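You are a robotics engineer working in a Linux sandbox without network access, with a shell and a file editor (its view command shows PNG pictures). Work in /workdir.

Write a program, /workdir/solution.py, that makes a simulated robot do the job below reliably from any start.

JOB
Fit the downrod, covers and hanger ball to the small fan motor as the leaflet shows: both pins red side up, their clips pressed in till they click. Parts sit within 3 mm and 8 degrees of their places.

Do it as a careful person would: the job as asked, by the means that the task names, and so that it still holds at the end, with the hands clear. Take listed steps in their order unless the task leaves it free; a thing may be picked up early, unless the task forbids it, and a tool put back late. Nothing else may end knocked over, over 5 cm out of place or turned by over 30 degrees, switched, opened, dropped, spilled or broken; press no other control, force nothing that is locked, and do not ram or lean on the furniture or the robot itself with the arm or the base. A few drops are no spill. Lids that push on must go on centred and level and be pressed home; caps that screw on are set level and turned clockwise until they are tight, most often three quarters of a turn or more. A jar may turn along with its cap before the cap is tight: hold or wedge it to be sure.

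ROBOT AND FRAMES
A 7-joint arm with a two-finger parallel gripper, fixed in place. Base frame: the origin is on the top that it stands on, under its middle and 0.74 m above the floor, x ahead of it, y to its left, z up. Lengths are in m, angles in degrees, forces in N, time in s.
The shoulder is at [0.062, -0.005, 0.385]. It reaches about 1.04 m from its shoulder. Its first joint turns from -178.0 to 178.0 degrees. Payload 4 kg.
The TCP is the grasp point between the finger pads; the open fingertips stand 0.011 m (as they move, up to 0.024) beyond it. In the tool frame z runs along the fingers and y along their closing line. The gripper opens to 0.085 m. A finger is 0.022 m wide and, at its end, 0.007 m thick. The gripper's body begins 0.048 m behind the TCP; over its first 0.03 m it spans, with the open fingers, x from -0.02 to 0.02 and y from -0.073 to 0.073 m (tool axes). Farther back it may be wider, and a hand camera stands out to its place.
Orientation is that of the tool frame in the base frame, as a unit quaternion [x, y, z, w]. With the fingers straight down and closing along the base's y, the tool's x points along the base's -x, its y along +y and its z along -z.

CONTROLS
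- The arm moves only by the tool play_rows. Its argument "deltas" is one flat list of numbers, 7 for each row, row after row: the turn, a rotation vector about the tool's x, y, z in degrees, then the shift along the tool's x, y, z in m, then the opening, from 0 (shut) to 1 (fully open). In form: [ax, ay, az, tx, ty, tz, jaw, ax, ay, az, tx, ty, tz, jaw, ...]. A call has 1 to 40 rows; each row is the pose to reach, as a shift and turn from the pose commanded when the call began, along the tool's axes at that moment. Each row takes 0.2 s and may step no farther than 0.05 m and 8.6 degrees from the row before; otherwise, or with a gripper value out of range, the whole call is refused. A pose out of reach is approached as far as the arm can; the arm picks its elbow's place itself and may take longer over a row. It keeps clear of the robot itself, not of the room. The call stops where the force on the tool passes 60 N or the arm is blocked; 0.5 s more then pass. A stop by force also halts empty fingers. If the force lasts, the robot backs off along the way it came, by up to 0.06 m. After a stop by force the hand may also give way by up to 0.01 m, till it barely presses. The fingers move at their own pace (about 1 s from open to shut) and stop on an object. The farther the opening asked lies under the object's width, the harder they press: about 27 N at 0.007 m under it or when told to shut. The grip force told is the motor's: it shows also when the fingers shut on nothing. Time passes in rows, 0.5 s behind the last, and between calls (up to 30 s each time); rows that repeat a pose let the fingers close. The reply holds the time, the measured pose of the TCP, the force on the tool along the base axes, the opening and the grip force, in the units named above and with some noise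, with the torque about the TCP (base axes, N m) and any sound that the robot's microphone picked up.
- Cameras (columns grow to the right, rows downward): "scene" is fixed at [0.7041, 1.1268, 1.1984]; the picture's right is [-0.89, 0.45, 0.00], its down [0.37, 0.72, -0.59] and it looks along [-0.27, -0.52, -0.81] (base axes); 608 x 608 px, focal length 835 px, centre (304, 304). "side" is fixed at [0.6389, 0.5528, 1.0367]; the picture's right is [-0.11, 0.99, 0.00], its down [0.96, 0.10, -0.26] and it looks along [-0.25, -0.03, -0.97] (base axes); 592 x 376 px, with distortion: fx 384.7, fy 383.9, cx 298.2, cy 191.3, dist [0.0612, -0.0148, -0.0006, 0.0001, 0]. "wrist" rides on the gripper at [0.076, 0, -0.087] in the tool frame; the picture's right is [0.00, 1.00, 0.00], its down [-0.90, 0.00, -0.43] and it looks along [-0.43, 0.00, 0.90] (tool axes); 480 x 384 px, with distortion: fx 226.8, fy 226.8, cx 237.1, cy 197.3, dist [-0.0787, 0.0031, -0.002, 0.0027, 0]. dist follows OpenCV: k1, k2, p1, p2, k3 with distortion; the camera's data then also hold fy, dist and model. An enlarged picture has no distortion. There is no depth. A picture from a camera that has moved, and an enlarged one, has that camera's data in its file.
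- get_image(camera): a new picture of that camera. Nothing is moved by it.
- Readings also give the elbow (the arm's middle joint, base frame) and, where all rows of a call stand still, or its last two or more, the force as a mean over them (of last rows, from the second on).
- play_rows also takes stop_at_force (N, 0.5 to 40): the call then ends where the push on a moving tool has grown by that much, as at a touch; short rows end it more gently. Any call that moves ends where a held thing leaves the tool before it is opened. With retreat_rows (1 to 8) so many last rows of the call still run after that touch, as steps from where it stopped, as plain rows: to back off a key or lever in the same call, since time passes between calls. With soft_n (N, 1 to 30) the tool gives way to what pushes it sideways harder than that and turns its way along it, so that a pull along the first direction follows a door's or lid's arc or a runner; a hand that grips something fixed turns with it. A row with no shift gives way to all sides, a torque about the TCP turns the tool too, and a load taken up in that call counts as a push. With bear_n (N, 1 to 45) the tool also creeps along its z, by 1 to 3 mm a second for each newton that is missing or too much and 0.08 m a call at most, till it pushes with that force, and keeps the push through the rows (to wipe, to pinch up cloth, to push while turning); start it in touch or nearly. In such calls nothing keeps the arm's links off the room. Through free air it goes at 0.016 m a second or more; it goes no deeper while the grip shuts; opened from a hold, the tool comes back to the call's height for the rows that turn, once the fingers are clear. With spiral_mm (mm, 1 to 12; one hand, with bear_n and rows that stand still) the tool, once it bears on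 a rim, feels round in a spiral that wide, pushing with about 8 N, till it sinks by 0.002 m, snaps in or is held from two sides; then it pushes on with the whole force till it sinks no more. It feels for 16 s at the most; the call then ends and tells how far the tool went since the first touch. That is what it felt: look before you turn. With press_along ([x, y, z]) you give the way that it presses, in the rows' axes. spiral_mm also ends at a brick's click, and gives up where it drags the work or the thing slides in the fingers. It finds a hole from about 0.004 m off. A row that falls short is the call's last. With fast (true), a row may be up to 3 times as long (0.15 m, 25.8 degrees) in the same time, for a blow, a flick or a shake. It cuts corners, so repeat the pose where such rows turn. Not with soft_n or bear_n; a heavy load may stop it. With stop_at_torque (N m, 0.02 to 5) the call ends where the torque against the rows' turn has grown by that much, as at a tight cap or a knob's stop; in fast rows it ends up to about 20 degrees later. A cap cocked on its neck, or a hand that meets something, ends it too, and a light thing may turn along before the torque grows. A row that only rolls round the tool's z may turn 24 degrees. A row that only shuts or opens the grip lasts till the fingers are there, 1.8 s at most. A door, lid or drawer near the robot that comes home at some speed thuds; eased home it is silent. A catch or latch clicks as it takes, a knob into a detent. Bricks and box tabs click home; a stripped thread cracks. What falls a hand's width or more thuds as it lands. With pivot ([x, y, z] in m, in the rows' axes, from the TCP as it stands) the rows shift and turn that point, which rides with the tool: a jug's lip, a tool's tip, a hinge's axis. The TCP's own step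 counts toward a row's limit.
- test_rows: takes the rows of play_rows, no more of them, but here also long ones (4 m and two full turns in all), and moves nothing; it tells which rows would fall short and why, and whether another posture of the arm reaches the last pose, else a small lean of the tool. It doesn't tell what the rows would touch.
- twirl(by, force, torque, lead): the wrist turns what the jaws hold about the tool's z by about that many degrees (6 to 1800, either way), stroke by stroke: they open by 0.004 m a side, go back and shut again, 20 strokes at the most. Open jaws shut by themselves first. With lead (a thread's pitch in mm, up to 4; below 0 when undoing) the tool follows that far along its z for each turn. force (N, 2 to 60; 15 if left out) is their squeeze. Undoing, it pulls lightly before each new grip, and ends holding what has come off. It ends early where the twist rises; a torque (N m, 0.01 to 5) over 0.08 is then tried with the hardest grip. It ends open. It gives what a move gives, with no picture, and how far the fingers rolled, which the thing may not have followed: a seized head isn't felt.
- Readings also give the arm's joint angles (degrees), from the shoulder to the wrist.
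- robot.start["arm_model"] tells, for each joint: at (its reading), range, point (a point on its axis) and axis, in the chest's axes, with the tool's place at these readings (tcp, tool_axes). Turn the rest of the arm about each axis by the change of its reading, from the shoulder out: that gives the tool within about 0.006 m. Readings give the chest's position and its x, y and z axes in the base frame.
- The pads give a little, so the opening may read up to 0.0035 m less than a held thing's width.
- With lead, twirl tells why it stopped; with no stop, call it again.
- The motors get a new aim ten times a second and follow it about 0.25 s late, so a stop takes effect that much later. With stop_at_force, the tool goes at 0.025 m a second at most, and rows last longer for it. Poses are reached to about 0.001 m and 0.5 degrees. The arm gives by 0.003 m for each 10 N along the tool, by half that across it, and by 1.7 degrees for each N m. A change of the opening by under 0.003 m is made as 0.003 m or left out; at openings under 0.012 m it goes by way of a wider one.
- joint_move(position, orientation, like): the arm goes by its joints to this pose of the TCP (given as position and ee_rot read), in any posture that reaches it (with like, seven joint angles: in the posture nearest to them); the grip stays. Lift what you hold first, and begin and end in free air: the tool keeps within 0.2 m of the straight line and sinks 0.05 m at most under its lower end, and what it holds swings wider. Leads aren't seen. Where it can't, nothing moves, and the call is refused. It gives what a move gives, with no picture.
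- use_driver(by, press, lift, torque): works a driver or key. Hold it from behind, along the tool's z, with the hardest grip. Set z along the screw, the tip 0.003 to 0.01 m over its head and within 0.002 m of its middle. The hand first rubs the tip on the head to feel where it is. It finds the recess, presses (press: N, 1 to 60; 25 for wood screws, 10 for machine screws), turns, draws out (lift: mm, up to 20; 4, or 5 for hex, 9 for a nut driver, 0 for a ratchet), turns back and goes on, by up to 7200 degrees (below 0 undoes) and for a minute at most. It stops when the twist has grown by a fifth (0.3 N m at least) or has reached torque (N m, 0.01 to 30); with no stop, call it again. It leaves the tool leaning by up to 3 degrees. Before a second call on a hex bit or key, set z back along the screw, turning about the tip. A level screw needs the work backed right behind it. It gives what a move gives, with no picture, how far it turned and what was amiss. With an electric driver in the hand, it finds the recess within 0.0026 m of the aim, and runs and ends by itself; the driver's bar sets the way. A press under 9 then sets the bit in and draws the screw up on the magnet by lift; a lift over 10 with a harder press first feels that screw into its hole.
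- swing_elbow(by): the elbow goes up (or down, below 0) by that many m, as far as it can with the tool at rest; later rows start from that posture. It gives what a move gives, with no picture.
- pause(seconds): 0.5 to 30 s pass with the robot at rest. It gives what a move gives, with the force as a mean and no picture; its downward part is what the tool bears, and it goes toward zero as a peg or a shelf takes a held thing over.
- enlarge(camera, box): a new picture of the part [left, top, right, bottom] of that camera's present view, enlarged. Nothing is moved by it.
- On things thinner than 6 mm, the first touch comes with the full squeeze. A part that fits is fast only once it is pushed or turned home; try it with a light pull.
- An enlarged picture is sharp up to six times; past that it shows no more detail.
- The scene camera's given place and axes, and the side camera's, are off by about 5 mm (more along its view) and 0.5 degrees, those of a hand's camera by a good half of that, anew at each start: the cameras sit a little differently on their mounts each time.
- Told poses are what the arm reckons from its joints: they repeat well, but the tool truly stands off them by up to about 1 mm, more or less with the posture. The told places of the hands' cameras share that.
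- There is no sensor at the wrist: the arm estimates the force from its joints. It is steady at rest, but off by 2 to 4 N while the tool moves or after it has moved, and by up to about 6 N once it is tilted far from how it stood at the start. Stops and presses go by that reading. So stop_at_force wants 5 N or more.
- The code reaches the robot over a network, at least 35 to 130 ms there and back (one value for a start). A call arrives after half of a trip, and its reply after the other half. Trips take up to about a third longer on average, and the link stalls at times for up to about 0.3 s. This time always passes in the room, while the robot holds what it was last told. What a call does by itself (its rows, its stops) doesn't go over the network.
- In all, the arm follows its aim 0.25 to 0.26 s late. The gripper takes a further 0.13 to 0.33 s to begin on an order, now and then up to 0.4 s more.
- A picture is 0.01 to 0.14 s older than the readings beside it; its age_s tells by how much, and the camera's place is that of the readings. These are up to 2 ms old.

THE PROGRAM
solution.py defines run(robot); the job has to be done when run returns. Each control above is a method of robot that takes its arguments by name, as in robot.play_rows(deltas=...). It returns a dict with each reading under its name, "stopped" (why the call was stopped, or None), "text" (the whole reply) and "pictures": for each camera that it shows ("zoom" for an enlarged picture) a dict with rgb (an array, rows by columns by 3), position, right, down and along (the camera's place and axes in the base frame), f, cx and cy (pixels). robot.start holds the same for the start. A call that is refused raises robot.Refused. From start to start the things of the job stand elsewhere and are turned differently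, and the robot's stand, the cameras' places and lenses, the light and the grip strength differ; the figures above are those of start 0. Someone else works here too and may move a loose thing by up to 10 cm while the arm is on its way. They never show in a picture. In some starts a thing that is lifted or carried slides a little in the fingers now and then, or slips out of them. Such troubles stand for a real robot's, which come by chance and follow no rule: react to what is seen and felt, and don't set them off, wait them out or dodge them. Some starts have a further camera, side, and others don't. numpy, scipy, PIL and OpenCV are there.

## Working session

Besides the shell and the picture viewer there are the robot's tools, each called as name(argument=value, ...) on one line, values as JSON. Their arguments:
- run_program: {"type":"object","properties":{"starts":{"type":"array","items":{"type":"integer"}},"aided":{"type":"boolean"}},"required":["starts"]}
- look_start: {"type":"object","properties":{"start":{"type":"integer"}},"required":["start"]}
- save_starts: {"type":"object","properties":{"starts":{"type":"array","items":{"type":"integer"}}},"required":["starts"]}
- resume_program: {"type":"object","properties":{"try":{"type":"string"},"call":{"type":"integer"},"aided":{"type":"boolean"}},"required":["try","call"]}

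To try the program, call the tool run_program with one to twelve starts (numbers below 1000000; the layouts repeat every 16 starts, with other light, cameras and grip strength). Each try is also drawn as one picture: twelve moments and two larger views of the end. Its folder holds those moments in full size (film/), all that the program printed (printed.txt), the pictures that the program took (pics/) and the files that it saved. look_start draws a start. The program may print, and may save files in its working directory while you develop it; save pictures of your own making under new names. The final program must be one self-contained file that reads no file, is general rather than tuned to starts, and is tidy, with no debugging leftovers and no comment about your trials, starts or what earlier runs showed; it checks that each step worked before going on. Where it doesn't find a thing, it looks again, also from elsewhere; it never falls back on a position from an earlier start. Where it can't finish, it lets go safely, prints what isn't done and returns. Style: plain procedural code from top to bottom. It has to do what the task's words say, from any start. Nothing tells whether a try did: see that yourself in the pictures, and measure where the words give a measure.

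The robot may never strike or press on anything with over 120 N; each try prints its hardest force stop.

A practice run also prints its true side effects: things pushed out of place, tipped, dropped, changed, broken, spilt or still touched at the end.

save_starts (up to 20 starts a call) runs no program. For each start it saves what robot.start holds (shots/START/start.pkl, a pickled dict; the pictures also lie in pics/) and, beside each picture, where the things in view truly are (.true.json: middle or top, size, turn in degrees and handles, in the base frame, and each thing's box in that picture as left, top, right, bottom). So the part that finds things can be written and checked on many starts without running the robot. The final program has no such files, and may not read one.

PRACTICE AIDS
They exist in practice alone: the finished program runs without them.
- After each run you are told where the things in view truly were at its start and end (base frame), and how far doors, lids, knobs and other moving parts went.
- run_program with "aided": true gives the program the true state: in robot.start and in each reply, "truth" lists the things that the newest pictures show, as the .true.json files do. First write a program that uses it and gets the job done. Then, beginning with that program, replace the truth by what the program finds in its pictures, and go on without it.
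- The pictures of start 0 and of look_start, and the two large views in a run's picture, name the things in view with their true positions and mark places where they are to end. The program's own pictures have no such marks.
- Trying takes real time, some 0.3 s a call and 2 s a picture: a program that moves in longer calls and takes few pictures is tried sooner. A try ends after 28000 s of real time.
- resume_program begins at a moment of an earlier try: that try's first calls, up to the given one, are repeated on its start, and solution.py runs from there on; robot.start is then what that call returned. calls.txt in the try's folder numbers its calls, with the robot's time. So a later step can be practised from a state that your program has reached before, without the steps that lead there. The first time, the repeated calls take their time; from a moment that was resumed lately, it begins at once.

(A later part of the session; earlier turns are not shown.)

```bash
cd /workdir && cat src/e_plan.py
```

```text
# ---------------------------------------------------------------- choosing grips

# How a part may rest on a level top, as turns about its y: first as it is needed, then ever farther from that.
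TILTS = dict(rod=(0, 90), pin=(-6.6, 90), clip=(0, 90, -90), cover=(0, 96.5), ring=(0,), canopy=(0, 51, 180), ball=(0, 103, 180))


def kind(name):
    return name.split()[-1]


def grounded(part, T):
    """The part turned as T turns it, with its middle over the origin and its lowest point level with that."""
    middle = carry(T, SHAPES[part]["bound"][0])
    return shift(-middle[0], -middle[1], -carry(T, SHAPES[part]["skin"])[:, 2].min()) @ T


def rests(part):
    return [grounded(part, turn(Y, tilt)) for tilt in TILTS[part]]


def grip(rotation, point, across, depth, width, opening, cost=0.0, makeshift=False):
    """A way to hold a part: the point, in the part's frame, lies so far across the pads and so deep between them.

    A makeshift grip only serves to bring the part to a better place."""
    pinch = np.array([across, 0, fingertip(width) - depth])
    return dict(T=shift(point) @ rotation @ shift(-pinch), pinch=pinch, width=width, opening=opening, cost=cost,
                makeshift=makeshift, tight=False)


def present_grip(name):
    """The grip in which the held part is seen to be."""
    return dict(things[name]["way"], T=inverse(things[name]["T"]), slack=1.0)


def head_grip(roll, side, lean, depth, skew=0, outward=0.0):
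    """By two sides of a pin's head, the pads ending flush with it or so much farther out."""
    flush = 11 - (5 - depth * np.sin(np.radians(lean))) / np.cos(np.radians(lean))
    return grip(turn(X, roll) @ hand_turn(90 - 90 * side + skew, side * lean), (5.5 + outward, 0, 0), -side * flush * (lean >= 0),
                depth, (14 if roll % 180 else 12) + abs(skew) / 11, 24 + abs(skew) / 8,
                abs(lean) / 4 - 4 * depth + 5 * abs(skew) + 10 * outward, skew != 0)


def pin_grips():
    """By two sides of the head; by the head's ends, over the shank; or by the shank."""
    ways = []
    for roll, side in product((0, 90, 180, 270), (1, -1)):
        for lean, depth, skew in product((-45, -35, -25, -12, 0, 10, 18, 25, 35, 50), (3, 1.5, 0, -1.5), (0, -25, 25)):
            ways.append(head_grip(roll, side, lean, depth, skew))
        for lean, across in product((0, 15, 25, 35, 45, 55, 65), (-9, -6, -1, 1, 6, 9)):
            ways.append(grip(turn(X, roll + (90 - lean if roll % 180 else lean)) @ hand_turn(90 * side), (5.5, 0, 0), across,
                             -4.3 if lean == 45 else -3.7, 11, 22, 20 + abs(lean - 40) / 2 + abs(across), True))
        for lean, low in product((-35, -45, -55), (-2.5, -1.5)):
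            ways.append(grip(turn(X, roll) @ hand_turn(90 - 90 * side, side * lean), carry(turn(X, roll), (-21, 0, low)),
                             -11 * side, 0, 6, 20, 60 + low))
    for roll, side, lean, along, depth in product(range(0, 360, 15), (1, -1), (-40, -20, 0, 20, 40), (-14, -22, -32), (3, 1.2)):
        ways.append(grip(turn(X, roll) @ hand_turn(90 - 90 * side, side * lean), (along, 0, 0), 8 * side * np.sign(lean),
                         depth, 6, 16, 130 + abs(lean) / 2 - along - 5 * depth, True))
    return ways


def rolling_grips():
    """By the outer end of the head of a pin in its hole, which leaves room to roll the hand with it.

    Such a pin can't pop out, so the pads need not be square to the head."""
    ways = []
    for aslant, lean, roll, side in product((0, 15, -15, 30, -30), (18, 25, 10, 35), (0, 90, 180, 270), (1, -1)):
        way = head_grip(roll, side, lean, 2.5, outward=3.5)
        ways.append(dict(way, T=turn(X, aslant) @ way["T"], width=way["width"] + abs(aslant) / 12, opening=21 + abs(aslant) / 10,
                         cost=way["cost"] + 3 * abs(aslant)))
    return ways


def clip_grips():
    """By the faces of the loop, with a corner of the pads, from the side to which it bulges."""
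    ways = []
    for side, lean, y, z in product((1, -1), (0, 12, 25, 32, 40), (-6, -2, 1, 2.5, 3.5, 4.5, 5.5), (27, 29, 31, 32.5, 34)):
        way = grip(hand_turn(90 * side, side * lean), (0, y, z), -11 * side, 0, WIRE, 13)
        across, _, along = carry(inverse(way["T"]), SHAPES["clip"]["lines"][:, :3]).T
        ways.append(dict(way, cost=40 - np.sum((np.abs(across) < 11) & (along < fingertip(WIRE)))))
    return ways


def loop_pinches():
    """Ways to come down round the outer part of a clip's loop, for which there is room even beside the rod."""
    return [grip(hand_turn(90 * side, side * lean), (0, y, 33), -11 * side, 0, 7, 7.5, 10 * y + lean / 3)
            for y, lean, side in product((4.5, 5.5, 6.5), (12, 25, 32, 40), (1, -1))]


def fingertip_presses(slant):
    """Ways to set the shut fingertips on a clip's loop, whose top lies at this slant from the pin's axis."""
    top = CLIP_PIVOT + np.linalg.norm(CLIP_TOP - CLIP_PIVOT) * Z
    ways = [grip(hand_turn(90 + 90 * side, side * lean), top, -across * side, 0, 0, 0, 3 * lean + across + 6 * (side < 0))
            for lean, across, side in product((0, 4, 7, 10), (0, 4, 7), (1, -1))]
    return [dict(way, T=turned_about(way["T"], CLIP_PIVOT, turn(X, slant))) for way in ways]


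@cache
def grips(part):
    """The ways to hold a part, the best first. Tight ones, for want of room, open less and go nearer to things."""
    around, steep, across = range(0, 360, 15), (-55, -45, -35, 35, 45), (-115, -90, -65, 65, 90, 115)
    if part == "rod":
        ways = [grip(hand_turn(a, lean), (0, 0, 136), 0, 12, 21.3, 40, abs(lean) + abs(wrapped(a, 180)) / 3)
                for a in around for lean in (0, -12, -24)]
        ways += [grip(hand_turn(a, lean), (0, 0, 128), 0, 1.5, 21.3, 36, 90) for a in range(0, 360, 5) for lean in steep]
        ways += [grip(hand_turn(a, lean), (0, 0, 76), 0, 3, 21.3, 36, 150, True) for a in range(0, 360, 10) for lean in across]
    elif part == "ball":
        ways = [grip(hand_turn(a, lean), (0, 0, 41), 0, 11, 32, 50, abs(lean)) for a in around for lean in (0, -12, -24)]
        ways += [grip(hand_turn(a, lean), (0, 0, 39), 0, 6, 32, 50, 40 + abs(lean)) for a in around for lean in steep]
        ways += [grip(hand_turn(a, lean), (0, 0, 17), 0, 4, 45.5, 64, 200, True) for a in around for lean in (-135, -145, 135, 145)]
        ways += [grip(hand_turn(a, lean), (0, 0, 33), 0, 5, 32, 50, 150, True) for a in around for lean in across]
    elif part == "cover":
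        ways = [grip(hand_turn(a, lean), (0, 0, 74.5), -4, 8, 36, 56, abs(lean + 42)) for a in around for lean in (-42, -50)]
        ways += [grip(hand_turn(a, lean), (0, 0, 75), 0, 5, 36, 56, 150, True) for a in around for lean in across]
    elif part == "ring":
        ways = [grip(hand_turn(a, lean), (0, 0, 2), -10.5, 0.5, 58, 76, abs(lean + 44)) for a in around for lean in (-44, -52)]
    elif part == "canopy":
        ways = [grip(turn(Z, a) @ turn(Y, 16) @ hand_turn(side, lean), carry(turn(Z, a), (56.5, 0, 45)), 0, 7, 3.8, 20, abs(lean))
                for a in around for side in (90, 270) for lean in (0, -15)]
    elif part == "clip":
        ways = clip_grips()
    else:
        ways = pin_grips()
    ways += [dict(way, opening=way["width"] + 6, cost=way["cost"] + 250, tight=True) for way in ways if part != "clip"]
    return sorted(ways, key=lambda way: way["cost"])


def floor_distance(part, T):
    """How far a part at T is off the board and the table; below zero, how deep it is in them."""
    points = carry(inverse(kit()) @ T, SHAPES[part]["skin"])
    return float(min(SHAPES["board"]["distance"](points).min(), points[:, 2].min()))


def hand_room(T, width, without):
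    return clearance(carry(T, hand_shape(width)["skin"]), without)


def points_down(T):
    return T[2, 2] < -0.45


def above(T, height, way):
    """The tool's pose from which it comes down on T in the plane of its pads; under an overhang, at last along its fingers."""
    along = min(height, 45) if way.get("ducks") else 0
    return shift((height - along) * unit(Z - T[2, 1] * T[:3, 1])) @ T @ shift(0, 0, -along)


def awkwardness(T):
    """How strained the arm's easiest posture is; much more near a pose to which no way was found before."""
    strains = [abs(q[2]) + 0.15 * abs(q[4]) + 0.15 * abs(q[6]) + 2 * max(0, 25 - q[3]) + np.abs(beyond_range(q, 15)).sum()
               for q in postures(T, rig["joints"])]
    return min(strains, default=np.inf) + 300 * sum(sum(apart(T, pose)) < 20 for pose in rig["barred"])


def cost_of_taking(name, way, pose, margin=0.0):
    """How awkward it is for the open hand to come down on the part at this pose; infinite if it can't."""
    T = pose @ way["T"]
    if not (points_down(T) and in_reach(T, 6 + 3 * margin) and in_reach(above(T, 45, way), 6 + 3 * margin)):
        return np.inf
    gap, margin = floor_distance(kind(name), pose), margin - 0.6 * way["tight"]
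    T = shift(0, 0, -gap * (abs(gap) < 2.5)) @ T   # a part that seems all but to touch the floor does
    clear = (min(hand_room(T, w, [name]) for w in (way["width"], way["opening"])) > 1.0 + margin
             and hand_room(T, way["opening"], [name, "board", "table"]) > 2.5 + margin
             and all(hand_room(above(T, h, way), way["opening"], [name]) > 4 + 3 * min(margin, 0) for h in range(15, 200, 18)))
    return way["cost"] + max(awkwardness(T), awkwardness(above(T, 45, way))) if clear else np.inf


def cheapest(options, cost, tries):
    """The first few options whose cost is finite, as pairs of cost and option, the cheapest first."""
    rated = ((c, option) for option in options if np.isfinite(c := cost(option)))
    return sorted(islice(rated, tries), key=lambda pair: pair[0])


def cost_of_fitting(name, way, goal, known):
    """How awkward it is to bring the part through the goal's poses with this grip; infinite if it can't be done."""
    tools, slack = [pose @ way["T"] for pose in goal["poses"]], way.get("slack", 0.0)
    key = tuple(np.round(tools[0].ravel(), 2))
    if key not in known:
        clear = not way["makeshift"] and all(points_down(T) and in_reach(T, 6 - 3 * slack) for T in tools)
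        clear = clear and all(hand_room(T, way["width"], [name]) > 0.6 - slack for T in tools)
        clear = clear and hand_room(tools[0], way["width"] + 3.5, [name]) > -0.7 - slack
        known[key] = max(awkwardness(T) for T in tools) if clear else np.inf
    return goal["cost"] + known[key]


def is_vacant(name, T):
    """Whether nothing else is known to be where this part would be."""
    column = carry(T, SHAPES[kind(name)]["bound"][0]) + np.outer(range(-8, 9, 4), Z)
    return clearance(column, [name, "board", "table", "holders"]) > 2


def holder_poses(name):
    """The poses that the part would have in the kit's holders for it, as far as these are empty."""
    poses = dict(rod=[shift(*ROD_HOLDER, BOARD_TOP) @ turn(Z, 25)], clip=[shift(x, y - 2.4, 13.7) for x, y in CLIP_BLOCKS])
    return [kit() @ T for T in poses.get(kind(name), []) if is_vacant(name, kit() @ T)]


def safety(point):
    """How far a point is from where a small part would be out of reach: past the table's edge or under the motor's rim."""
    x, y, _ = carry(inverse(kit()), point)
    return min(y - TABLE_EDGE, np.hypot(x, y) - 80, 110)


def free_spots(name):
    """Open places on the board, in easy reach, the roomiest first."""
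    spots = []
    for x, y in product(range(-320, 321, 20), range(-140, 81, 20)):
        spot = carry(kit(), [x, y, BOARD_TOP])
        room = clearance(spot[None] + [0, 0, 12], [name, "board", "table"])
        far = np.linalg.norm((spot - rig["arm"]["points"][0])[:2]) / rig["arm"]["span"]
        if room > things[name]["shape"]["bound"][1] + 8:
            way_there = np.linalg.norm(spot - pose_of(name)[:3, 3])
            spots.append((min(room, safety(spot) - 20) - 300 * max(0, abs(far - 0.72) - 0.1) - 0.05 * way_there, spot))
    apart_spots = []
    for _, spot in sorted(spots, key=lambda pair: -pair[0]):
        if all(np.linalg.norm(spot - other) > 55 for other in apart_spots):
            apart_spots.append(spot)
    return apart_spots


def places(name, rest):
    """For each spot, the poses in which the part may be laid down so. An upright rod or clip goes into its holder."""
    if kind(name) == "clip" and rest[2, 2] > 0.999:
        return [[T, turned_about(T, carry(T, [0, 2.4, 0]), turn(Z, 180))] for T in holder_poses(name)]
    spots = [T[:3, 3] for T in holder_poses(name) if rest[2, 2] > 0.999] + free_spots(name)[:8]
    return [[shift(spot) @ turn(Z, yaw) @ rest for yaw in range(0, 360, 20)] for spot in spots]


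def clears_floor(part, rest, way):
    T = rest @ way["T"]
    return points_down(T) and (part == "clip" or carry(T, hand_shape(way["opening"])["skin"])[:, 2].min() > 0.4)


def plan_taking(name, goals, relay=True, more_ways=()):
    """A grip and the goal that it leads to; or, failing that, a grip and a place to lay the part down first.

    A held part keeps its grip. Returns None if there is no plan."""
    part, pose, known = kind(name), pose_of(name), {}
    ways = sorted([*grips(part), *more_ways], key=lambda way: way["cost"])

    def best_goal(way):
        return min(((cost_of_fitting(name, way, goal, known), goal) for goal in goals), key=lambda pair: pair[0])

    def taking(at, rest, tries):
        """The grips that can take the part at a pose and then fit it or, given a rest, lay it down so."""
        in_hand = at is pose and things[name]["held"]

        def cost(way):
            if not points_down(at @ way["T"]) or rest is not None and not clears_floor(part, rest, way):
                return np.inf
            onward = best_goal(way)[0] if rest is None else 0.0
            return onward if in_hand or np.isinf(onward) else onward + cost_of_taking(name, way, at)
        return cheapest([present_grip(name)] if in_hand else ways, cost, tries)

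    for _, way in taking(pose, None, 24):
        return way, best_goal(way)[1], None
    if not relay or not any(np.isfinite(best_goal(way)[0]) for way in ways):
        return None
    upright, *fallen = rests(part)[:1 if part in ("rod", "clip") else 2]
    steps = [(upright, None), (grounded(part, pose), upright)]
    for rest, next_rest in steps + [step for T in fallen for step in ((T, upright), (grounded(part, pose), T))]:
        firsts = taking(pose, rest, 40)
        for poses in places(name, rest) if firsts else []:
            plans = []
            for place in poses:
                for cost, (first, way) in cheapest(firsts, lambda f: cost_of_taking(name, f[1], place, -0.8), 1):
                    plans += [(first + cost + onward, way, place) for onward, _ in taking(place, next_rest, 1)]
            if plans:
                _, way, place = min(plans, key=lambda plan: plan[0])
                return way, None, place
    return None
```

```bash
cd /workdir && cat t/mock.py t/stress.py t/trace.py t/full.py; cat stress.json
```

```text
# kinematic dry run of the whole job on true layouts: perfect vision, joint_move always follows `like`
import sys,time,core
from dev import *
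class Mock:
    class Refused(Exception): pass
    def reply(s,T,q,w=None):
        s.T,s.q=T,q
        return {'position':T[:3,3]/1000,'ee_rot':Rotation.from_matrix(T[:3,:3]).as_quat(),'width':s.w/1000,'joint angles':q,'force':[0,0,0],'stopped':None,'heard':'snap'}
    def joint_move(s,position,like,orientation):
        T=shift(np.array(position)*1000); T[:3,:3]=Rotation.from_quat(orientation).as_matrix(); q=np.array(like)
        P=[chain(x)[0] for x in np.linspace(s.q,q,12)]
        s.notes.append((max(p[2,3] for p in P),max(p[2,2] for p in P),np.abs(q-s.q).max(),held(),np.round(q).astype(int)))
        return s.reply(T,q)
    def play_rows(s,deltas,**k):
        T0,q=s.T,s.q
        for r in np.reshape(deltas,(-1,7)):
            T=T0@shift(r[3:6]*1000)@turn(r[:3]); q2=settle_near(T,q)
            if q2 is None or beyond_range(q2,-0.5).any(): s.bad.append((s.step,None if q2 is None else np.round(q2).astype(int)))
            q=q if q2 is None else q2
            if s.step in SEATS:
                w1=max(r[6]*85,s.hold)
                c=min(hand_room(T,w,[s.step]) for w in np.linspace(s.w,w1,1 if abs(w1-s.w)<1 else 8))
                if c<s.least.get(s.step,(9,))[0]: s.least[s.step]=(round(c,1),sys._getframe(2).f_code.co_name,sys._getframe(3).f_code.co_name)
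        s.w=max(r[6]*85,s.hold)
        return s.reply(T,q)
    def pause(s,seconds): return s.reply(s.T,s.q)
core.observe=lambda *a,**k: 0.9
core.both_cameras=lambda *a: [None,None]
core.likeliest=lambda v,n,g,**k:(0,0,g[0])
core.best_fit=lambda *a,**k:(0.9,[])
core.recognise=lambda *a,**k: True
_share=core.share_in_sight
core.share_in_sight=lambda v,n: 1.0 if v is None else _share(v,n)
_st=core.stations_of
def st(name):
    r=_st(name)
    if 'clip' in name and r[0][2]!=44: print('   ',name,'station',r[0],core.shows_clip(name,[s for s in r if s[0]<0]),'cam',np.round(carry(inverse(kit()),camera_pose(rig['cameras']['scene'])[:3,3])))
    if name=='ball': print('    ball stations',len(r))
    return r
core.stations_of=st
_pt=core.plan_taking
def pt_(name,goals,*a):
    r=_pt(name,goals,*a)
    if r and (r[2] is not None or r[1]['short']): print('   ',name,'relay' if r[2] is not None else 'short',pt(inverse(kit())@r[2]) if r[2] is not None else '',('makeshift' if r[0]['makeshift'] else ''),'w %.0f'%r[0]['width'],pt(r[0]['T']))
    return r
core.plan_taking=pt_
_pick=core.pick
def pick(name,way):
    m=rig['robot']; m.hold=0; m.next=way['width']; return _pick(name,way)
core.pick=pick
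_sj=core.set_jaws
def sj(o):
    m=rig['robot']
    if sys._getframe(1).f_code.co_name=='_pick' or sys._getframe(1).f_code.co_name=='pick': m.hold=m.next
    _sj(o)
core.set_jaws=sj
import os
def click_home(name):
    push(name,0 if not os.environ.get('WEAK') else 1.5,5)
    if not os.environ.get('WEAK'): things[name]['clicked']=True
    if os.environ.get('ROLL'): rig['roll_next']=True
_ic=core.inspect_clip
def ic(name):
    _ic(name)
    if rig.pop('roll_next',0):
        pin=SEATS[name][0]; R=seat_of(pin)@turn(X,float(os.environ['ROLL']))@inverse(seat_of(pin))
        for n in (pin,name): things[n]['T']=R@things[n]['T']
core.inspect_clip=ic
_br=core.best_reach
def br(name,ways):
    w=_br(name,ways); print('   ',name,'reach',pt(w['T']),'cost %.0f'%w['cost']); return w
core.best_reach=br
_pd=core.press_down
def pd(name,line,down,length):
    glide(shift(line+1.5*down-rig['tool'][:3,3])@rig['aim']); things[name]['clicked']=True; return True
core.sees_standing=lambda n: True
core.press_down=pd
core.click_home=click_home
for n in map(int,sys.argv[1:]):
    world(n); m=Mock(); m.T,m.q,m.w,m.hold,m.notes,m.bad=rig['tool'],rig['joints'],85,0,[],[]; rig['robot']=m; m.least={}
    for a,b in (('pin 1','lower pin'),('pin 2','upper pin'),('clip 1','lower clip'),('clip 2','upper clip')): things[b]=things.pop(a)
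    t=time.process_time(); print("layout",n,flush=True)
    try:
        m.step='over'; over(-230,-50)
        for name in SEATS:
            m.step=name; m.notes=[]; fit_part(name)
            for z,up,dq,h,q in m.notes:
                if up>-0.2 or dq>250 or (h and z>450): print('   ',name,'held' if h else 'free','z %.0f up %.2f dq %.0f'%(z,up,dq),q)
    except Trouble as e: print('   FAILED',name,e)
    print('   least',{k:v for k,v in m.least.items() if v[0]<1})
    seen=set(); print('   bad',[b for b in m.bad if not (b[0] in seen or seen.add(b[0]))],'cpu %.0f'%(time.process_time()-t),flush=True)
import os, json
_start = int(os.getcwd().split('start')[-1]); _todo = json.load(open('/workdir/stress.json')).get(str(_start), {})
log('STRESS', _todo)
def true_clips():
    seen = set()
    for cam in ('wrist', 'scene'):
        for t in rig['robot'].get_image(camera=cam).get('truth', []):
            c = carry(inverse(kit()), 1000 * np.array(t['centre']))
            if any(k in t['name'] for k in ('clip', 'pin')) and np.hypot(*c[:2]) < 60 and tuple(c) not in seen:
                seen.add(tuple(c)); log('TRUE', t['name'], c, 'yaw %.1f' % wrapped(t['yaw'] - heading(kit()[:3, 0])), 'tilt', t.get('tilt'))
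_press_down = press_down
def press_down(name, line, down, length):
    if held() and _todo.pop('weak ' + name, None): log('INJECT weak'); length = misfit(name)[0] - 2.5
    return _press_down(name, line, down, length)
for _n_ in _todo.get('skip', []): SEATS.pop(_n_)
_let_go = let_go
def let_go(name):
    hurt = False
    if 'clicked' in things[name] and 'yaw ' + name in _todo:
        log('INJECT yaw'); hurt = True
        glide(turned_about(rig['aim'], pose_of(name)[:3, 3], turn(Z, _todo.pop('yaw ' + name))), pace=1, stop_at_force=6)
    if is_entered(name) and 'roll ' + name in _todo:
        log('INJECT roll'); hurt = True
        push(name, 4, 10); roll_by(name, _todo.pop('roll ' + name)); push(name, 0.5, 6)
    _let_go(name)
    if hurt: things[name]['T'] = seat_of(name)
    if kind(name) in ('pin', 'clip') and is_entered(name): true_clips()
_travel = travel
def travel(goal):
    name = held()
    if name and 'drop ' + name in _todo:
        up = _todo.pop('drop ' + name); log('INJECT drop')
        glide(raised(rig['aim'], up))
        rig['robot'].play_rows(deltas=[0, 0, 0, 0, 0, 0, min(1, (rig['width'] + 14) / 85)])
        glide(rig['aim'], dwell=4)
    return _travel(goal)
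_wrap('press_from_above', lambda *a: true_clips())
_run = run
def run(robot):
    try: _run(Traced(robot))
    except Exception:
        log(traceback.format_exc()); print(traceback.format_exc()[-400:])
    log('END real', int(time.time() - _t0))


# ======== development tracing
import pickle, time, traceback
np.set_printoptions(precision=1, suppress=True, linewidth=200)
_log = [None]; _n = [0]; _t0 = time.time()
def log(*a):
    if _log[0] is None: _log[0] = open('log.txt', 'a', buffering=1)
    print(*a, file=_log[0])
def pose_text(T):
    return '%s %s' % (np.round(T[:3, 3], 1), np.round(Rotation.from_matrix(T[:3, :3]).as_euler('ZYX', degrees=True), 1))
def in_kit(T):
    return inverse(kit()) @ T if 'motor' in things else T
class Traced:
    def __init__(s, robot): s.r = robot; s.start = robot.start; s.Refused = robot.Refused; s.n = 0
    def __getattr__(s, name):
        def call(**k):
            extra = {a: b for a, b in k.items() if a not in ('deltas', 'position', 'orientation', 'like')}
            try: r = getattr(s.r, name)(**k)
            except s.Refused as e:
                log('  REFUSED', name, e, np.round(k.get('like', 0))); raise
            s.n += 1
            if 'position' in r:
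                T = shift(1000 * np.array(r['position'])); T[:3, :3] = Rotation.from_quat(r['ee_rot']).as_matrix()
                known = ('stopped', 'text', 't', 'position', 'ee_rot', 'force', 'wrist_torque', 'width', 'grasp_force', 'joint angles', 'elbow', "joints allow a turn about the tool's z of", 'chest position', 'chest axes', 'truth', 'pictures')
                log(' #%d' % s.n, name[:5], extra or '', 't', r['t'], pose_text(in_kit(T)), 'F', in_kit(np.eye(4))[:3, :3] @ r['force'], 'w', round(r['width'] * 1000, 1), ('STOP ' + r['stopped'][11:50]) if r['stopped'] else '', {a: b for a, b in r.items() if a not in known and a != 'mean force' and not a.startswith('stopped')} or '', np.round(r['joint angles']).astype(int) if name == 'joint_move' else '')
            else: log(' #%d' % s.n, name, k.get('camera', r['text'][:200]))
            if 'truth' in r: rig['truth'] = r['truth']
            return r
        return call
_make_view = make_view
def make_view(picture, camera):
    v = _make_view(picture, camera); _n[0] += 1; v['id'] = _n[0]
    with open('view%03d.pkl' % _n[0], 'wb') as f:
        pickle.dump(dict(picture={k: (cv2.imencode('.png', np.asarray(x).astype(np.uint8))[1] if k == 'rgb' else x) for k, x in picture.items()}, camera=camera, joints=rig['joints'], arm=rig['arm'], tool=rig['tool'], width=rig['width'], mount=rig['mount'], drift=rig['drift'], call=getattr(rig['robot'], 'n', 0),
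                         lens={k: l['T'] for k, l in rig['lens'].items()}, things={k: (t['T'], t['held']) for k, t in things.items()}, truth=rig.get('truth')), f)
    log('   view', _n[0], camera)
    return v

def checkpoint(label):
    n = rig['robot'].n
    state = dict(rig={k: v for k, v in rig.items() if k != 'robot' and not isinstance(k, tuple)}, things={k: {a: b for a, b in t.items() if a != 'shape'} for k, t in things.items()}, n=n, view=_n[0])
    pickle.dump(state, open('state%03d.pkl' % n, 'wb')); log('==== checkpoint', label, 'call', n)
def restore(robot, run, n):
    state = pickle.load(open('/workdir/runs/%s/state%03d.pkl' % (run, n), 'rb'))
    rig.clear(); things.clear(); rig.update(state['rig'], robot=Traced(robot)); rig['robot'].n = state['n']; _n[0] = state['view']
    for k, t in state['things'].items(): things[k] = dict(t, shape=SHAPES[k.split()[-1]])
    log('restored', run, n, 'off by', np.array(robot.start['position']) * 1000 - rig['tool'][:3, 3] if 'position' in robot.start else '')

def _wrap(name, after):
    f = globals()[name]
    def g(*a, **k):
        t = time.process_time(); before = {n: th['T'] for n, th in things.items()}
        r = f(*a, **k)
        try: after(r, before, time.process_time() - t, *a, **k)
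        except Exception as e: log('trace hook failed', name, repr(e))
        return r
    globals()[name] = g
_last = {}
_wrap('fit', lambda r, b, t, *a, **k: _last.update(found=r.round(2).tolist()))
def _obs(r, before, t, views, free, fixed=()):
    log('OBSERVE', 'ok' if r > SEEN else 'BAD', free, list(fixed), '%.2f' % r, _last['found'][:2], 'drift', pose_text(rig['drift']))
    for n in free:
        m = ''
        if n in SEATS and SEATS[n][0] in things and misfit(n)[1] < 40: m = 'misfit %s' % np.round(misfit(n), 1)
        log('     ', n, 'change', pose_text(inverse(before[n]) @ things[n]['T']), 'now', pose_text(in_kit(pose_of(n))), m)
_wrap('observe', _obs)
def _lik(r, before, t, views, name, guesses, resting=False):
    log('LIKELIEST', name, 'of', len(guesses), 'q %.2f colour %.2f' % r[:2], pose_text(inverse(things[name]['T']) @ r[2]['T'] if r[2]['held'] else in_kit(r[2]['T'])), 'cpu %.0f' % t)
_wrap('likeliest', _lik)
_wrap('recognise', lambda r, b, t, name, T, fallen=None: log('RECOGNISE', name, r, fallen, pose_text(in_kit(T)), 'cpu %.0f' % t))
_wrap('finds_it_slid', lambda r, b, t, name: log('SLID?', name, r))
_wrap('stations_of', lambda r, b, t, name: log('STATIONS', name, np.round(r[:2]).tolist()) if 'clip' in name else None)
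_wrap('shows_clip', lambda r, b, t, name, s: log('shows', s[0], r))
def _plan(r, before, t, name, goals, *a, **k):
    log('PLAN', name, 'cpu %.0f' % t, None if r is None else (pose_text(r[0]['T']), 'w %.0f cost %.0f' % (r[0]['width'], r[0]['cost']), 'place ' + pose_text(in_kit(r[2])) if r[2] is not None else 'direct short %.0f roll %.0f' % (r[1]['short'], r[1]['roll'])))
_wrap('plan_taking', _plan)
_wrap('calibrate', lambda *a: log('CALIBRATE', _last['found'], pose_text(rig['lens']['wrist']['T'])))
_wrap('calibrate_scene_camera', lambda *a: log('SCENE', _last['found'], pose_text(rig['lens']['scene']['T'])))
_wrap('survey', lambda *a: checkpoint('survey'))
def _done(r, b, t, name):
    log('DONE', name, np.round(misfit(name), 1), pose_text(in_kit(pose_of(name)))); rig['done'] = rig.get('done', []) + [name]; checkpoint(name)
_wrap('fit_part', _done)
def _announce(name):
    f = globals()[name]
    def g(*a, **k):
        log('>>', name, *[x for x in a if isinstance(x, (str, float, int))]); return f(*a, **k)
    globals()[name] = g
for _f in ('pick', 'lift', 'lay_down', 'bring_in', 'slide_home', 'click_home', 'let_go', 'recover', 'put_aside', 'inspect_pin', 'find_hole', 'press_down', 'roll_upright', 'stand_tall', 'search', 'press_from_above', 'square_up', 'right_pin', 'inspect_clip'): _announce(_f)
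def _trouble(self, *a): log('TROUBLE', *a); Exception.__init__(self, *a)
Trouble.__init__ = _trouble
_run = run
def run(robot):
    try: _run(Traced(robot))
    except Exception:
        log(traceback.format_exc()); print(traceback.format_exc()[-400:])
    log('END real', int(time.time() - _t0))
{"212": {"weak lower clip": 1, "weak upper clip": 1, "skip": ["cover", "ring", "canopy"]}, "213": {"weak lower clip": 1, "weak upper clip": 1, "skip": ["cover", "ring", "canopy"]}, "214": {"weak lower clip": 1, "weak upper clip": 1, "skip": ["cover", "ring", "canopy"]}, "215": {"weak lower clip": 1, "weak upper clip": 1, "skip": ["cover", "ring", "canopy"]}, "216": {"weak lower clip": 1, "weak upper clip": 1, "skip": ["cover", "ring", "canopy"]}, "217": {"weak lower clip": 1, "weak upper clip": 1, "skip": ["cover", "ring", "canopy"]}, "218": {"weak lower clip": 1, "weak upper clip": 1, "skip": ["cover", "ring", "canopy"]}, "219": {"weak lower clip": 1, "weak upper clip": 1, "skip": ["cover", "ring", "canopy"]}, "220": {"weak lower clip": 1, "weak upper clip": 1, "skip": ["cover", "ring", "canopy"]}, "221": {"weak lower clip": 1, "weak upper clip": 1, "skip": ["cover", "ring", "canopy"]}, "222": {"weak lower clip": 1, "weak upper clip": 1, "skip": ["cover", "ring", "canopy"]}, "223": {"weak lower clip": 1, "weak upper clip": 1, "skip": ["cover", "ring", "canopy"]}}
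```

```bash
cd /workdir && sed -i 's/core.sees_standing=lambda n: True/core.sees_standing=lambda n,v: True/' t/mock.py && ./build.sh t/full.py && cat src/d_arm.py
```

```text
# ---------------------------------------------------------------- the arm's postures and clearance

def chain(joints):
    """The tool's pose, and each joint's point and axis, at these joint angles."""
    arm, T = rig["arm"], np.eye(4)
    points, axes = [], []
    for point, axis, change in zip(arm["points"], arm["axes"], joints - arm["at"]):
        points.append(carry(T, point))
        axes.append(T[:3, :3] @ axis)
        step = turn(axis, change)
        step[:3, 3] = point - step[:3, :3] @ point
        T = T @ step
    return T @ arm["tool"], np.array(points), np.array(axes)


def beyond_range(joints, margin):
    low, high = rig["arm"]["range"].T
    return joints - np.clip(joints, low + margin, high - margin)


def settle(goal, joints, limits=1.0):
    """Joint angles near the given ones that reach the goal, elbow up and off the joints' ends; None if there are none."""
    for _ in range(40):
        T, points, axes = chain(joints)
        miss = np.r_[T[:3, 3] - goal[:3, 3], 5 * turn_vector(T @ inverse(goal))]
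        over = beyond_range(joints, np.array([25, 3, 25, 6, 25, 10, 25]))
        J = np.vstack([np.radians(np.cross(axes, T[:3, 3] - points)).T, 5 * axes.T,
                       0.02 * np.eye(7)[2], 0.1 * limits * np.diag(over != 0), 0.03 * np.eye(7)])
        step = np.linalg.lstsq(J, -np.r_[miss, 0.02 * joints[2], 0.1 * limits * over, np.zeros(7)], rcond=None)[0]
        joints = joints + step * min(1.0, 20 / (np.abs(step).max() + 1e-9))
        if np.abs(step).max() < 0.3:
            break
    return joints if np.linalg.norm(miss) < 4 and not (limits and beyond_range(joints, 2.5).any()) else None


def stretch(T):
    """How far the wrist is from the shoulder with the tool at T."""
    return float(np.linalg.norm(carry(T, rig["arm"]["wrist"]) - rig["arm"]["points"][1]))


def in_reach(T, spare=6.0):
    return 0.37 * rig["arm"]["span"] < stretch(T) < rig["arm"]["span"] - spare


def postures(goal, near):
    """The postures that reach the goal, the easiest first."""
    if not in_reach(goal, 2.0):
        return []
    outward = heading(carry(goal, rig["arm"]["wrist"]) - rig["arm"]["points"][0])
    plain = settle(goal, np.array([outward, 40, 0, 80, 5, 50, wrapped(heading(goal[:3, 0]) - outward)]), limits=0)
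    if plain is None:
        return []
    found = []
    for seed in (wrapped(plain), wrapped(plain * [1, 1, 1, 1, 1, -1, 1] + [0, 0, 0, 0, 180, 0, 180])):
        others = [seed - 360 * np.sign(seed[k]) * np.eye(7)[k] for k in (4, 6) if abs(seed[k]) > 150]
        found += [q for q in (settle(goal, s) for s in [seed] + others) if q is not None and arm_clearance(q) > 0]
    return sorted(found, key=lambda q: 2 * abs(q[2]) + 0.4 * abs(q[4]) + 0.6 * np.abs(q - near).max())


def kit():
    return things["board"]["T"]


def room_clearance(points):
    """How far points of the kit frame are from the leaflet, the wiring boxes beside the board and the wall."""
    x, y, z = points.T
    leaflet = np.max([np.abs(x) - 265, z - 270, 0.87 * (140 - y) + 0.5 * z], axis=0)
    return np.min([leaflet, np.max([405 - x, 40 - y, z - 45], axis=0), 470 - y], axis=0)


def clearance(points, without=()):
    """The least distance from these points to what stands on the table."""
    if "motor" not in things:
        return float(points[:, 2].min() - 240)
    least = min(room_clearance(carry(inverse(kit()), points)).min(), STAND["distance"](points).min())
    if "table" not in without:
        least = min(least, points[:, 2].min())
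    for name, thing in things.items():
        if name not in without and not thing["held"] and not thing.get("lost"):
            middle, radius = thing["shape"]["bound"]
            near = points[np.linalg.norm(points - carry(thing["T"], middle), axis=1) < radius + max(least, 0)]
            if len(near):
                least = min(least, thing["shape"]["distance"](carry(inverse(thing["T"]), near)).min())
    return float(least)


def links(joints, count):
    """Points along the middle of the upper arm, the forearm and the wrist."""
    T, points, _ = chain(joints)
    corners = [points[1], points[3], points[5], carry(T, [0, 0, -180])]
    return np.vstack([np.linspace(a, b, count) for a, b in zip(corners, corners[1:])])


def arm_clearance(joints):
    return clearance(links(joints, 6)) - 50


def hand_points(width):
    """Points all over the hand and what it holds, in the tool frame."""
    load = [carry(t["T"], t["shape"]["skin"]) for t in things.values() if t["held"]]
    return np.vstack([hand_shape(width)["skin"]] + load)


# ---------------------------------------------------------------- moving

def take_reading(reply):
    T = shift(1000 * np.asarray(reply["position"]))
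    T[:3, :3] = Rotation.from_quat(reply["ee_rot"]).as_matrix()
    rig.update(tool=T, width=1000 * reply["width"], joints=np.array(reply["joint angles"], float),
               force=np.array(reply["force"], float), still=False)
    rig["heard"] = rig.get("heard", "") + str(reply.get("heard") or "")
    return reply


def set_up(robot):
    start, model = robot.start, robot.start["arm_model"]
    things.clear()
    rig.clear()
    take_reading(start)
    chest = shift(1000 * np.asarray(start["chest position"]))
    chest[:3, :3] = np.transpose(start["chest axes"])
    tool = shift(1000 * np.asarray(model["tcp"]))
    tool[:3, :3] = Rotation.from_matrix(np.transpose(model["tool_axes"])).as_matrix()
    tool = chest @ tool
    points = carry(chest, 1000 * np.asarray(model["point"]))
    rig["arm"] = dict(points=points, axes=unit(np.asarray(model["axis"]) @ chest[:3, :3].T), tool=tool,
                      at=np.array(model["at"]), range=np.array(model["range"], float), wrist=carry(inverse(tool), points[5]),
                      span=np.linalg.norm(points[3] - points[1]) + np.linalg.norm(points[5] - points[3]))
    rig["arm"]["range"][1, 0] = -6.0   # farther back the upper arm comes near the pole
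    rig.update(robot=robot, aim=tool.copy(), opening=FULL_OPENING, drift=np.eye(4), still=True, barred=[],
               cameras=start["pictures"], mount=inverse(tool) @ camera_pose(start["pictures"]["wrist"]),
               lens=dict(wrist=estimate(np.eye(4), [3, 3, 4, 0.3, 0.3, 0.3]),
                         scene=estimate(np.eye(4), [5, 5, 10, 0.5, 0.5, 0.5])))


def held():
    return next((name for name, thing in things.items() if thing["held"]), None)


def check_grip(reply):
    """Notices when the held part is no longer between the fingers."""
    name = held()
    if name and ("left the tool" in str(reply["stopped"]) or rig["width"] < max(0.5, things[name]["gripped"] - 4)):
        things[name].update(T=rig["tool"] @ things[name]["T"], held=False, lost=True)
        raise Trouble(f"the {name} slipped out of the fingers")


def steps_through(poses, pace):
    """Steps of pace mm that lead from the first pose straight through the others."""
    steps = []
    for last, goal in zip(poses, poses[1:]):
        D = inverse(last) @ goal
        count = int(max(np.linalg.norm(D[:3, 3]) / pace, np.linalg.norm(turn_vector(D)) / min(7.0, 2 * pace))) + 1
        steps += [last @ shift(D[:3, 3] * k / count) @ turn(turn_vector(D), k / count) for k in range(1, count + 1)]
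    return steps


def rows_of(poses):
    offsets = [inverse(rig["aim"]) @ T for T in poses]
    return [float(v) for D in offsets for v in (*turn_vector(D), *D[:3, 3] / 1000, rig["opening"] / FULL_OPENING)]


def glide(*goals, pace=25.0, dwell=0, **how):
    """Moves in straight lines through the goals. Returns why the move stopped early, or None."""
    steps = steps_through([rig["aim"], *goals], pace) + [goals[-1]] * dwell
    for first in range(0, len(steps), 40):
        poses = steps[first:first + 40]
        reply = take_reading(rig["robot"].play_rows(deltas=rows_of(poses), **how))
        distance, angle = apart(rig["tool"], poses[-1])
        stopped = reply["stopped"] or ("it fell short" if distance > 20 or angle > 6 else None)
        rig["aim"] = (rig["tool"] if stopped or "bear_n" in how else poses[-1]).copy()
        check_grip(reply)
        if stopped:
            return stopped
    return None


def set_jaws(opening):
    """Orders an opening for the empty hand and waits for the fingers."""
    before, rig["opening"] = rig["width"], opening
    if abs(before - opening) > 1:
        glide(rig["aim"])
    for _ in range(3):
        if opening > before + 2 and abs(rig["width"] - opening) > 1.5:
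            glide(rig["aim"], dwell=2)


def raised(T, height):
    """T lifted by so much, and drawn in or pushed out as far as the arm's reach asks."""
    T = shift(0, 0, height) @ T
    outward = unit((carry(T, rig["arm"]["wrist"]) - rig["arm"]["points"][1]) * [1, 1, 0])
    for _ in range(20 if height else 0):
        if not in_reach(T):
            T = shift(outward * (5 if stretch(T) < 0.6 * rig["arm"]["span"] else -5)) @ T
    return T


def joint_path(first, last, step):
    return np.linspace(first, last, int(np.abs(last - first).max() / step) + 4)


def swing_is_clear(first, last, points, wide=False):
    """Whether turning all joints evenly from one posture to the other keeps clear and near the straight line.

    A wide berth is kept all the way; a narrow one may shrink towards the ends."""
    path = joint_path(first, last, 3)
    poses = [chain(q)[0] for q in path]
    track = np.array([T[:3, 3] for T in poses])
    line = np.linspace(track[0], track[-1], 20)
    if np.linalg.norm(track[:, None] - line, axis=2).min(axis=1).max() > 170:
        return False
    if track[:, 2].min() < min(track[0, 2], track[-1, 2]) - 40:
        return False
    if np.ptp(track[:, :2], axis=0).max() > 80 and min(carry(T, points)[:, 2].min() for T in poses) < OVER_LOOSE_PARTS:
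        return False
    arm_room, length = min(0.0, arm_clearance(first) - 1), sum(sum(apart(A, B)) for A, B in zip(poses, poses[1:]))
    for T, q in zip(poses, path):
        from_ends = min(sum(apart(T, end)) for end in (poses[0], poses[-1]))
        berth = min(48, 8 + length / 4) if wide else min(18, 8 + from_ends / 5)
        if clearance(carry(T, points)) < berth or arm_clearance(q) < arm_room:
            return False
    return True


def climb(T, joints, level, points):
    """Poses from T up to this level, the hand getting more upright if it has to, and the last posture; None if barred."""
    height = level - T[2, 3]
    if height <= 0:
        return [T], joints
    room, erect = min(3.0, clearance(carry(T, points)) - 0.5), turn_vector(aligning(T[:3, 2], -Z))
    for share in (0, 0.4, 0.8):
        poses = [T, raised(T, min(40.0, 0.4 * height)), raised(turned_about(T, T[:3, 3], turn(erect, share)), height)]
        end = settle_near(poses[-1], joints)
        if end is not None and not beyond_range(end, 2).any() and all(
                clearance(carry(step, points)) > room for step in steps_through(poses, 15)):
            return poses, end
    return None


def routes(goal):
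    """Ways to the goal: the poses to rise through, the postures to swing through and the poses to come down through."""
    points, ends, climbs = hand_points(rig["width"]), postures(goal, rig["joints"]), {}
    choices = product(range(len(ends)), (1, 2, 3), (True, False))
    for rank, hops, wide in sorted(choices, key=lambda choice: np.dot(choice, [1.5, 1, -1.2])):
        for level in (0, *range(130, 431, 30)):
            for T, joints in (rig["aim"], rig["joints"]), (goal, ends[rank]):
                if (level, *joints) not in climbs:
                    climbs[level, *joints] = climb(T, joints, level, points)
            up, down = climbs[level, *rig["joints"]], climbs[level, *ends[rank]]
            stops = np.linspace(up[1], down[1], hops + 1) if up and down else []
            if len(stops) and all(swing_is_clear(p, q, points, wide) for p, q in zip(stops, stops[1:])):
                yield up[0][1:], [(chain(q)[0], q) for q in stops[1:-1]] + [(down[0][-1], down[1])], down[0][-2::-1]
                break


def settle_near(goal, joints):
    """The posture in which a short straight move from these joint angles ends."""
    for _ in range(14):
        T, points, axes = chain(joints)
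        miss, over = np.r_[T[:3, 3] - goal[:3, 3], 5 * turn_vector(T @ inverse(goal))], beyond_range(joints, 4)
        J = np.vstack([np.radians(np.cross(axes, T[:3, 3] - points)).T, 5 * axes.T, np.diag(over != 0), 0.3 * np.eye(7)])
        step = np.linalg.lstsq(J, -np.r_[miss, over, np.zeros(7)], rcond=None)[0]
        joints = joints + step * min(1.0, 12 / (np.abs(step).max() + 1e-9))
    return joints if np.linalg.norm(miss) < 5 else None


def swing(T, joints):
    """Turns the joints to this pose and posture; if that is refused, goes by rows or in halves. Returns whether the arm could."""
    robot = rig["robot"]
    try:
        reply = take_reading(robot.joint_move(position=(T[:3, 3] / 1000).tolist(), like=joints.tolist(),
                                              orientation=Rotation.from_matrix(T[:3, :3]).as_quat().tolist()))
        rig["aim"] = T.copy() if apart(rig["tool"], T)[0] < 5 else rig["tool"].copy()
        check_grip(reply)
        stopped = reply["stopped"]
    except robot.Refused:
        poses = [chain(q)[0] for q in joint_path(rig["joints"], joints, 12)[1:-1]] + [T]
        if "fall short" in robot.test_rows(deltas=rows_of(poses))["text"]:
            half, before = (joints - rig["joints"]) / 2, rig["joints"]
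            if np.abs(half).max() < 30 or not swing(chain(before + half)[0], before + half):
                return False
            return np.abs(before + half - rig["joints"]).max() < 25 and swing(T, joints)
        stopped = glide(*poses)
    rig["drift"] = np.eye(4)
    if stopped:
        raise Trouble("the arm was stopped on its way")
    return True


def stand_tall():
    """Lifts the hand high and turns it upright. Returns whether that changed anything."""
    points = hand_points(rig["width"])
    up = climb(rig["aim"], rig["joints"], 350, points)
    if up is None:
        return False
    top = up[0][-1]
    upright = raised(turned_about(top, top[:3, 3], aligning(top[:3, 2], -Z)), 20)
    if sum(apart(upright, rig["aim"])) < 30 or any(clearance(carry(T, points)) < 15 for T in steps_through([top, upright], 15)):
        return False
    glide(*up[0][1:], upright)
    return True


def travel(goal):
    """Goes to the goal over everything that stands on the table; where there is no way, from higher up."""
    for _ in range(8):
        start = rig["aim"]
        for up, hops, down in routes(goal):
            if up:
                glide(*up)
            if swing_is_clear(rig["joints"], hops[0][1], hand_points(rig["width"])) and all(swing(*hop) for hop in hops):
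                if down:
                    glide(*down)
                if apart(goal, rig["tool"])[0] < 6:
                    return
            if rig["aim"] is not start:
                break
        else:
            if not stand_tall():
                break
    rig["barred"].append(goal)
    raise Trouble("the arm found no clear way")


# ---------------------------------------------------------------- taking pictures

def come_to_rest():
    if not rig["still"]:
        check_grip(take_reading(rig["robot"].pause(seconds=0.6)))
        rig["still"] = True


def snapshot(camera):
    come_to_rest()
    return make_view(rig["robot"].get_image(camera=camera)["pictures"][camera], camera)


def enlargement(camera, box):
    come_to_rest()
    return rig["robot"].enlarge(camera=camera, box=[int(v) for v in np.round(box)])["pictures"]["zoom"]


def close_up(camera, point, size):
    """An enlarged view that takes in about size mm around a point."""
    come_to_rest()
    whole = rig["cameras"][camera]
    told = rig["tool"] @ rig["mount"] if camera == "wrist" else camera_pose(whole)
    local = carry(inverse(told @ rig["lens"][camera]["T"]), point)
    flat = np.clip(local[:2] / max(local[2], 1.0), -1.3, 1.3)
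    bend = whole["dist"][0] if whole.get("dist") is not None else 0.0
    frame = np.array(whole["rgb"].shape[1::-1], float)
    half = frame / 2 * np.clip(size * whole["f"] / max(local[2], 1.0) / frame[1], 1 / 6, 0.9)
    middle = np.clip(whole["f"] * flat * (1 + bend * flat @ flat) + [whole["cx"], whole["cy"]], half, frame - half)
    view = make_view(enlargement(camera, np.r_[middle - half, middle + half]), camera)
    if camera == "wrist":
        rig["tool"] = view["tool"].copy()
    return view


def mosaic():
    """One sharp view of all that the wrist camera sees beyond the fingers, put together from four enlargements."""
    frame = np.tile(rig["cameras"]["wrist"]["rgb"].shape[1::-1], 2)
    pictures = [enlargement("wrist", frame * [u, v, u + 0.37, v + 0.37]) for u in (0.15, 0.48) for v in (0, 0.33)]
    f = pictures[0]["f"]
    starts = np.array([(-p["cx"] * f / p["f"], -p["cy"] * f / p["f"]) for p in pictures])
    ends = starts + [frame[:2] * f / p["f"] for p in pictures]
    corner = np.sort(starts, axis=0)[1]
    size = tuple((np.sort(ends, axis=0)[-2] - corner).astype(int).tolist())
    total, weights = 0.0, 0.0
    for picture, start in zip(pictures, starts):
        k, rgb = f / picture["f"], np.ascontiguousarray(picture["rgb"])
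        into = np.c_[k * np.eye(2), start - corner + (k - 1) / 2]
        ramps = [np.minimum(np.arange(n), np.arange(n)[::-1]).clip(0, 25) ** 2 + 1.0 for n in rgb.shape[:2]]
        weight = cv2.warpAffine(np.outer(*ramps).astype(np.float32), into, size)[..., None] + 1e-6
        total = total + weight * cv2.warpAffine(rgb, into, size, borderMode=cv2.BORDER_REPLICATE)
        weights = weights + weight
    return make_view(dict(pictures[0], rgb=total / weights + 0.5, cx=-corner[0], cy=-corner[1]), "wrist")


def looking_at(point, azimuth, lean, distance):
    """The tool's pose that puts the point in the middle of the wrist picture."""
    return shift(point) @ hand_turn(azimuth, lean) @ shift(-carry(rig["mount"], [0, 0, distance]))


def can_stand(T, room, width=None, without=()):
    points = carry(T, hand_points(rig["width"] if width is None else width))
    return in_reach(T) and clearance(points, without) > room and bool(postures(T, rig["joints"]))


def look_from(point, azimuth, lean, distance):
    """Brings the wrist camera to look at the point, as nearly from the given side as the arm and the room allow."""
    options = [(abs(a) / 3 + abs(b) + c / 3, a, b, c) for a in range(-180, 180, 15)
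               for b in range(-50, 41, 10) for c in (0, 30, 70, 120, 180) if abs(lean + b) <= 56]
    poses = (looking_at(point, azimuth + a, lean + b, distance + c) for _, a, b, c in sorted(options))
    for T in islice((T for T in poses if can_stand(T, 22)), 0, 60, 20):
        with suppress(Trouble):
            return travel(T)
    raise Trouble("the camera can't be brought there")
```

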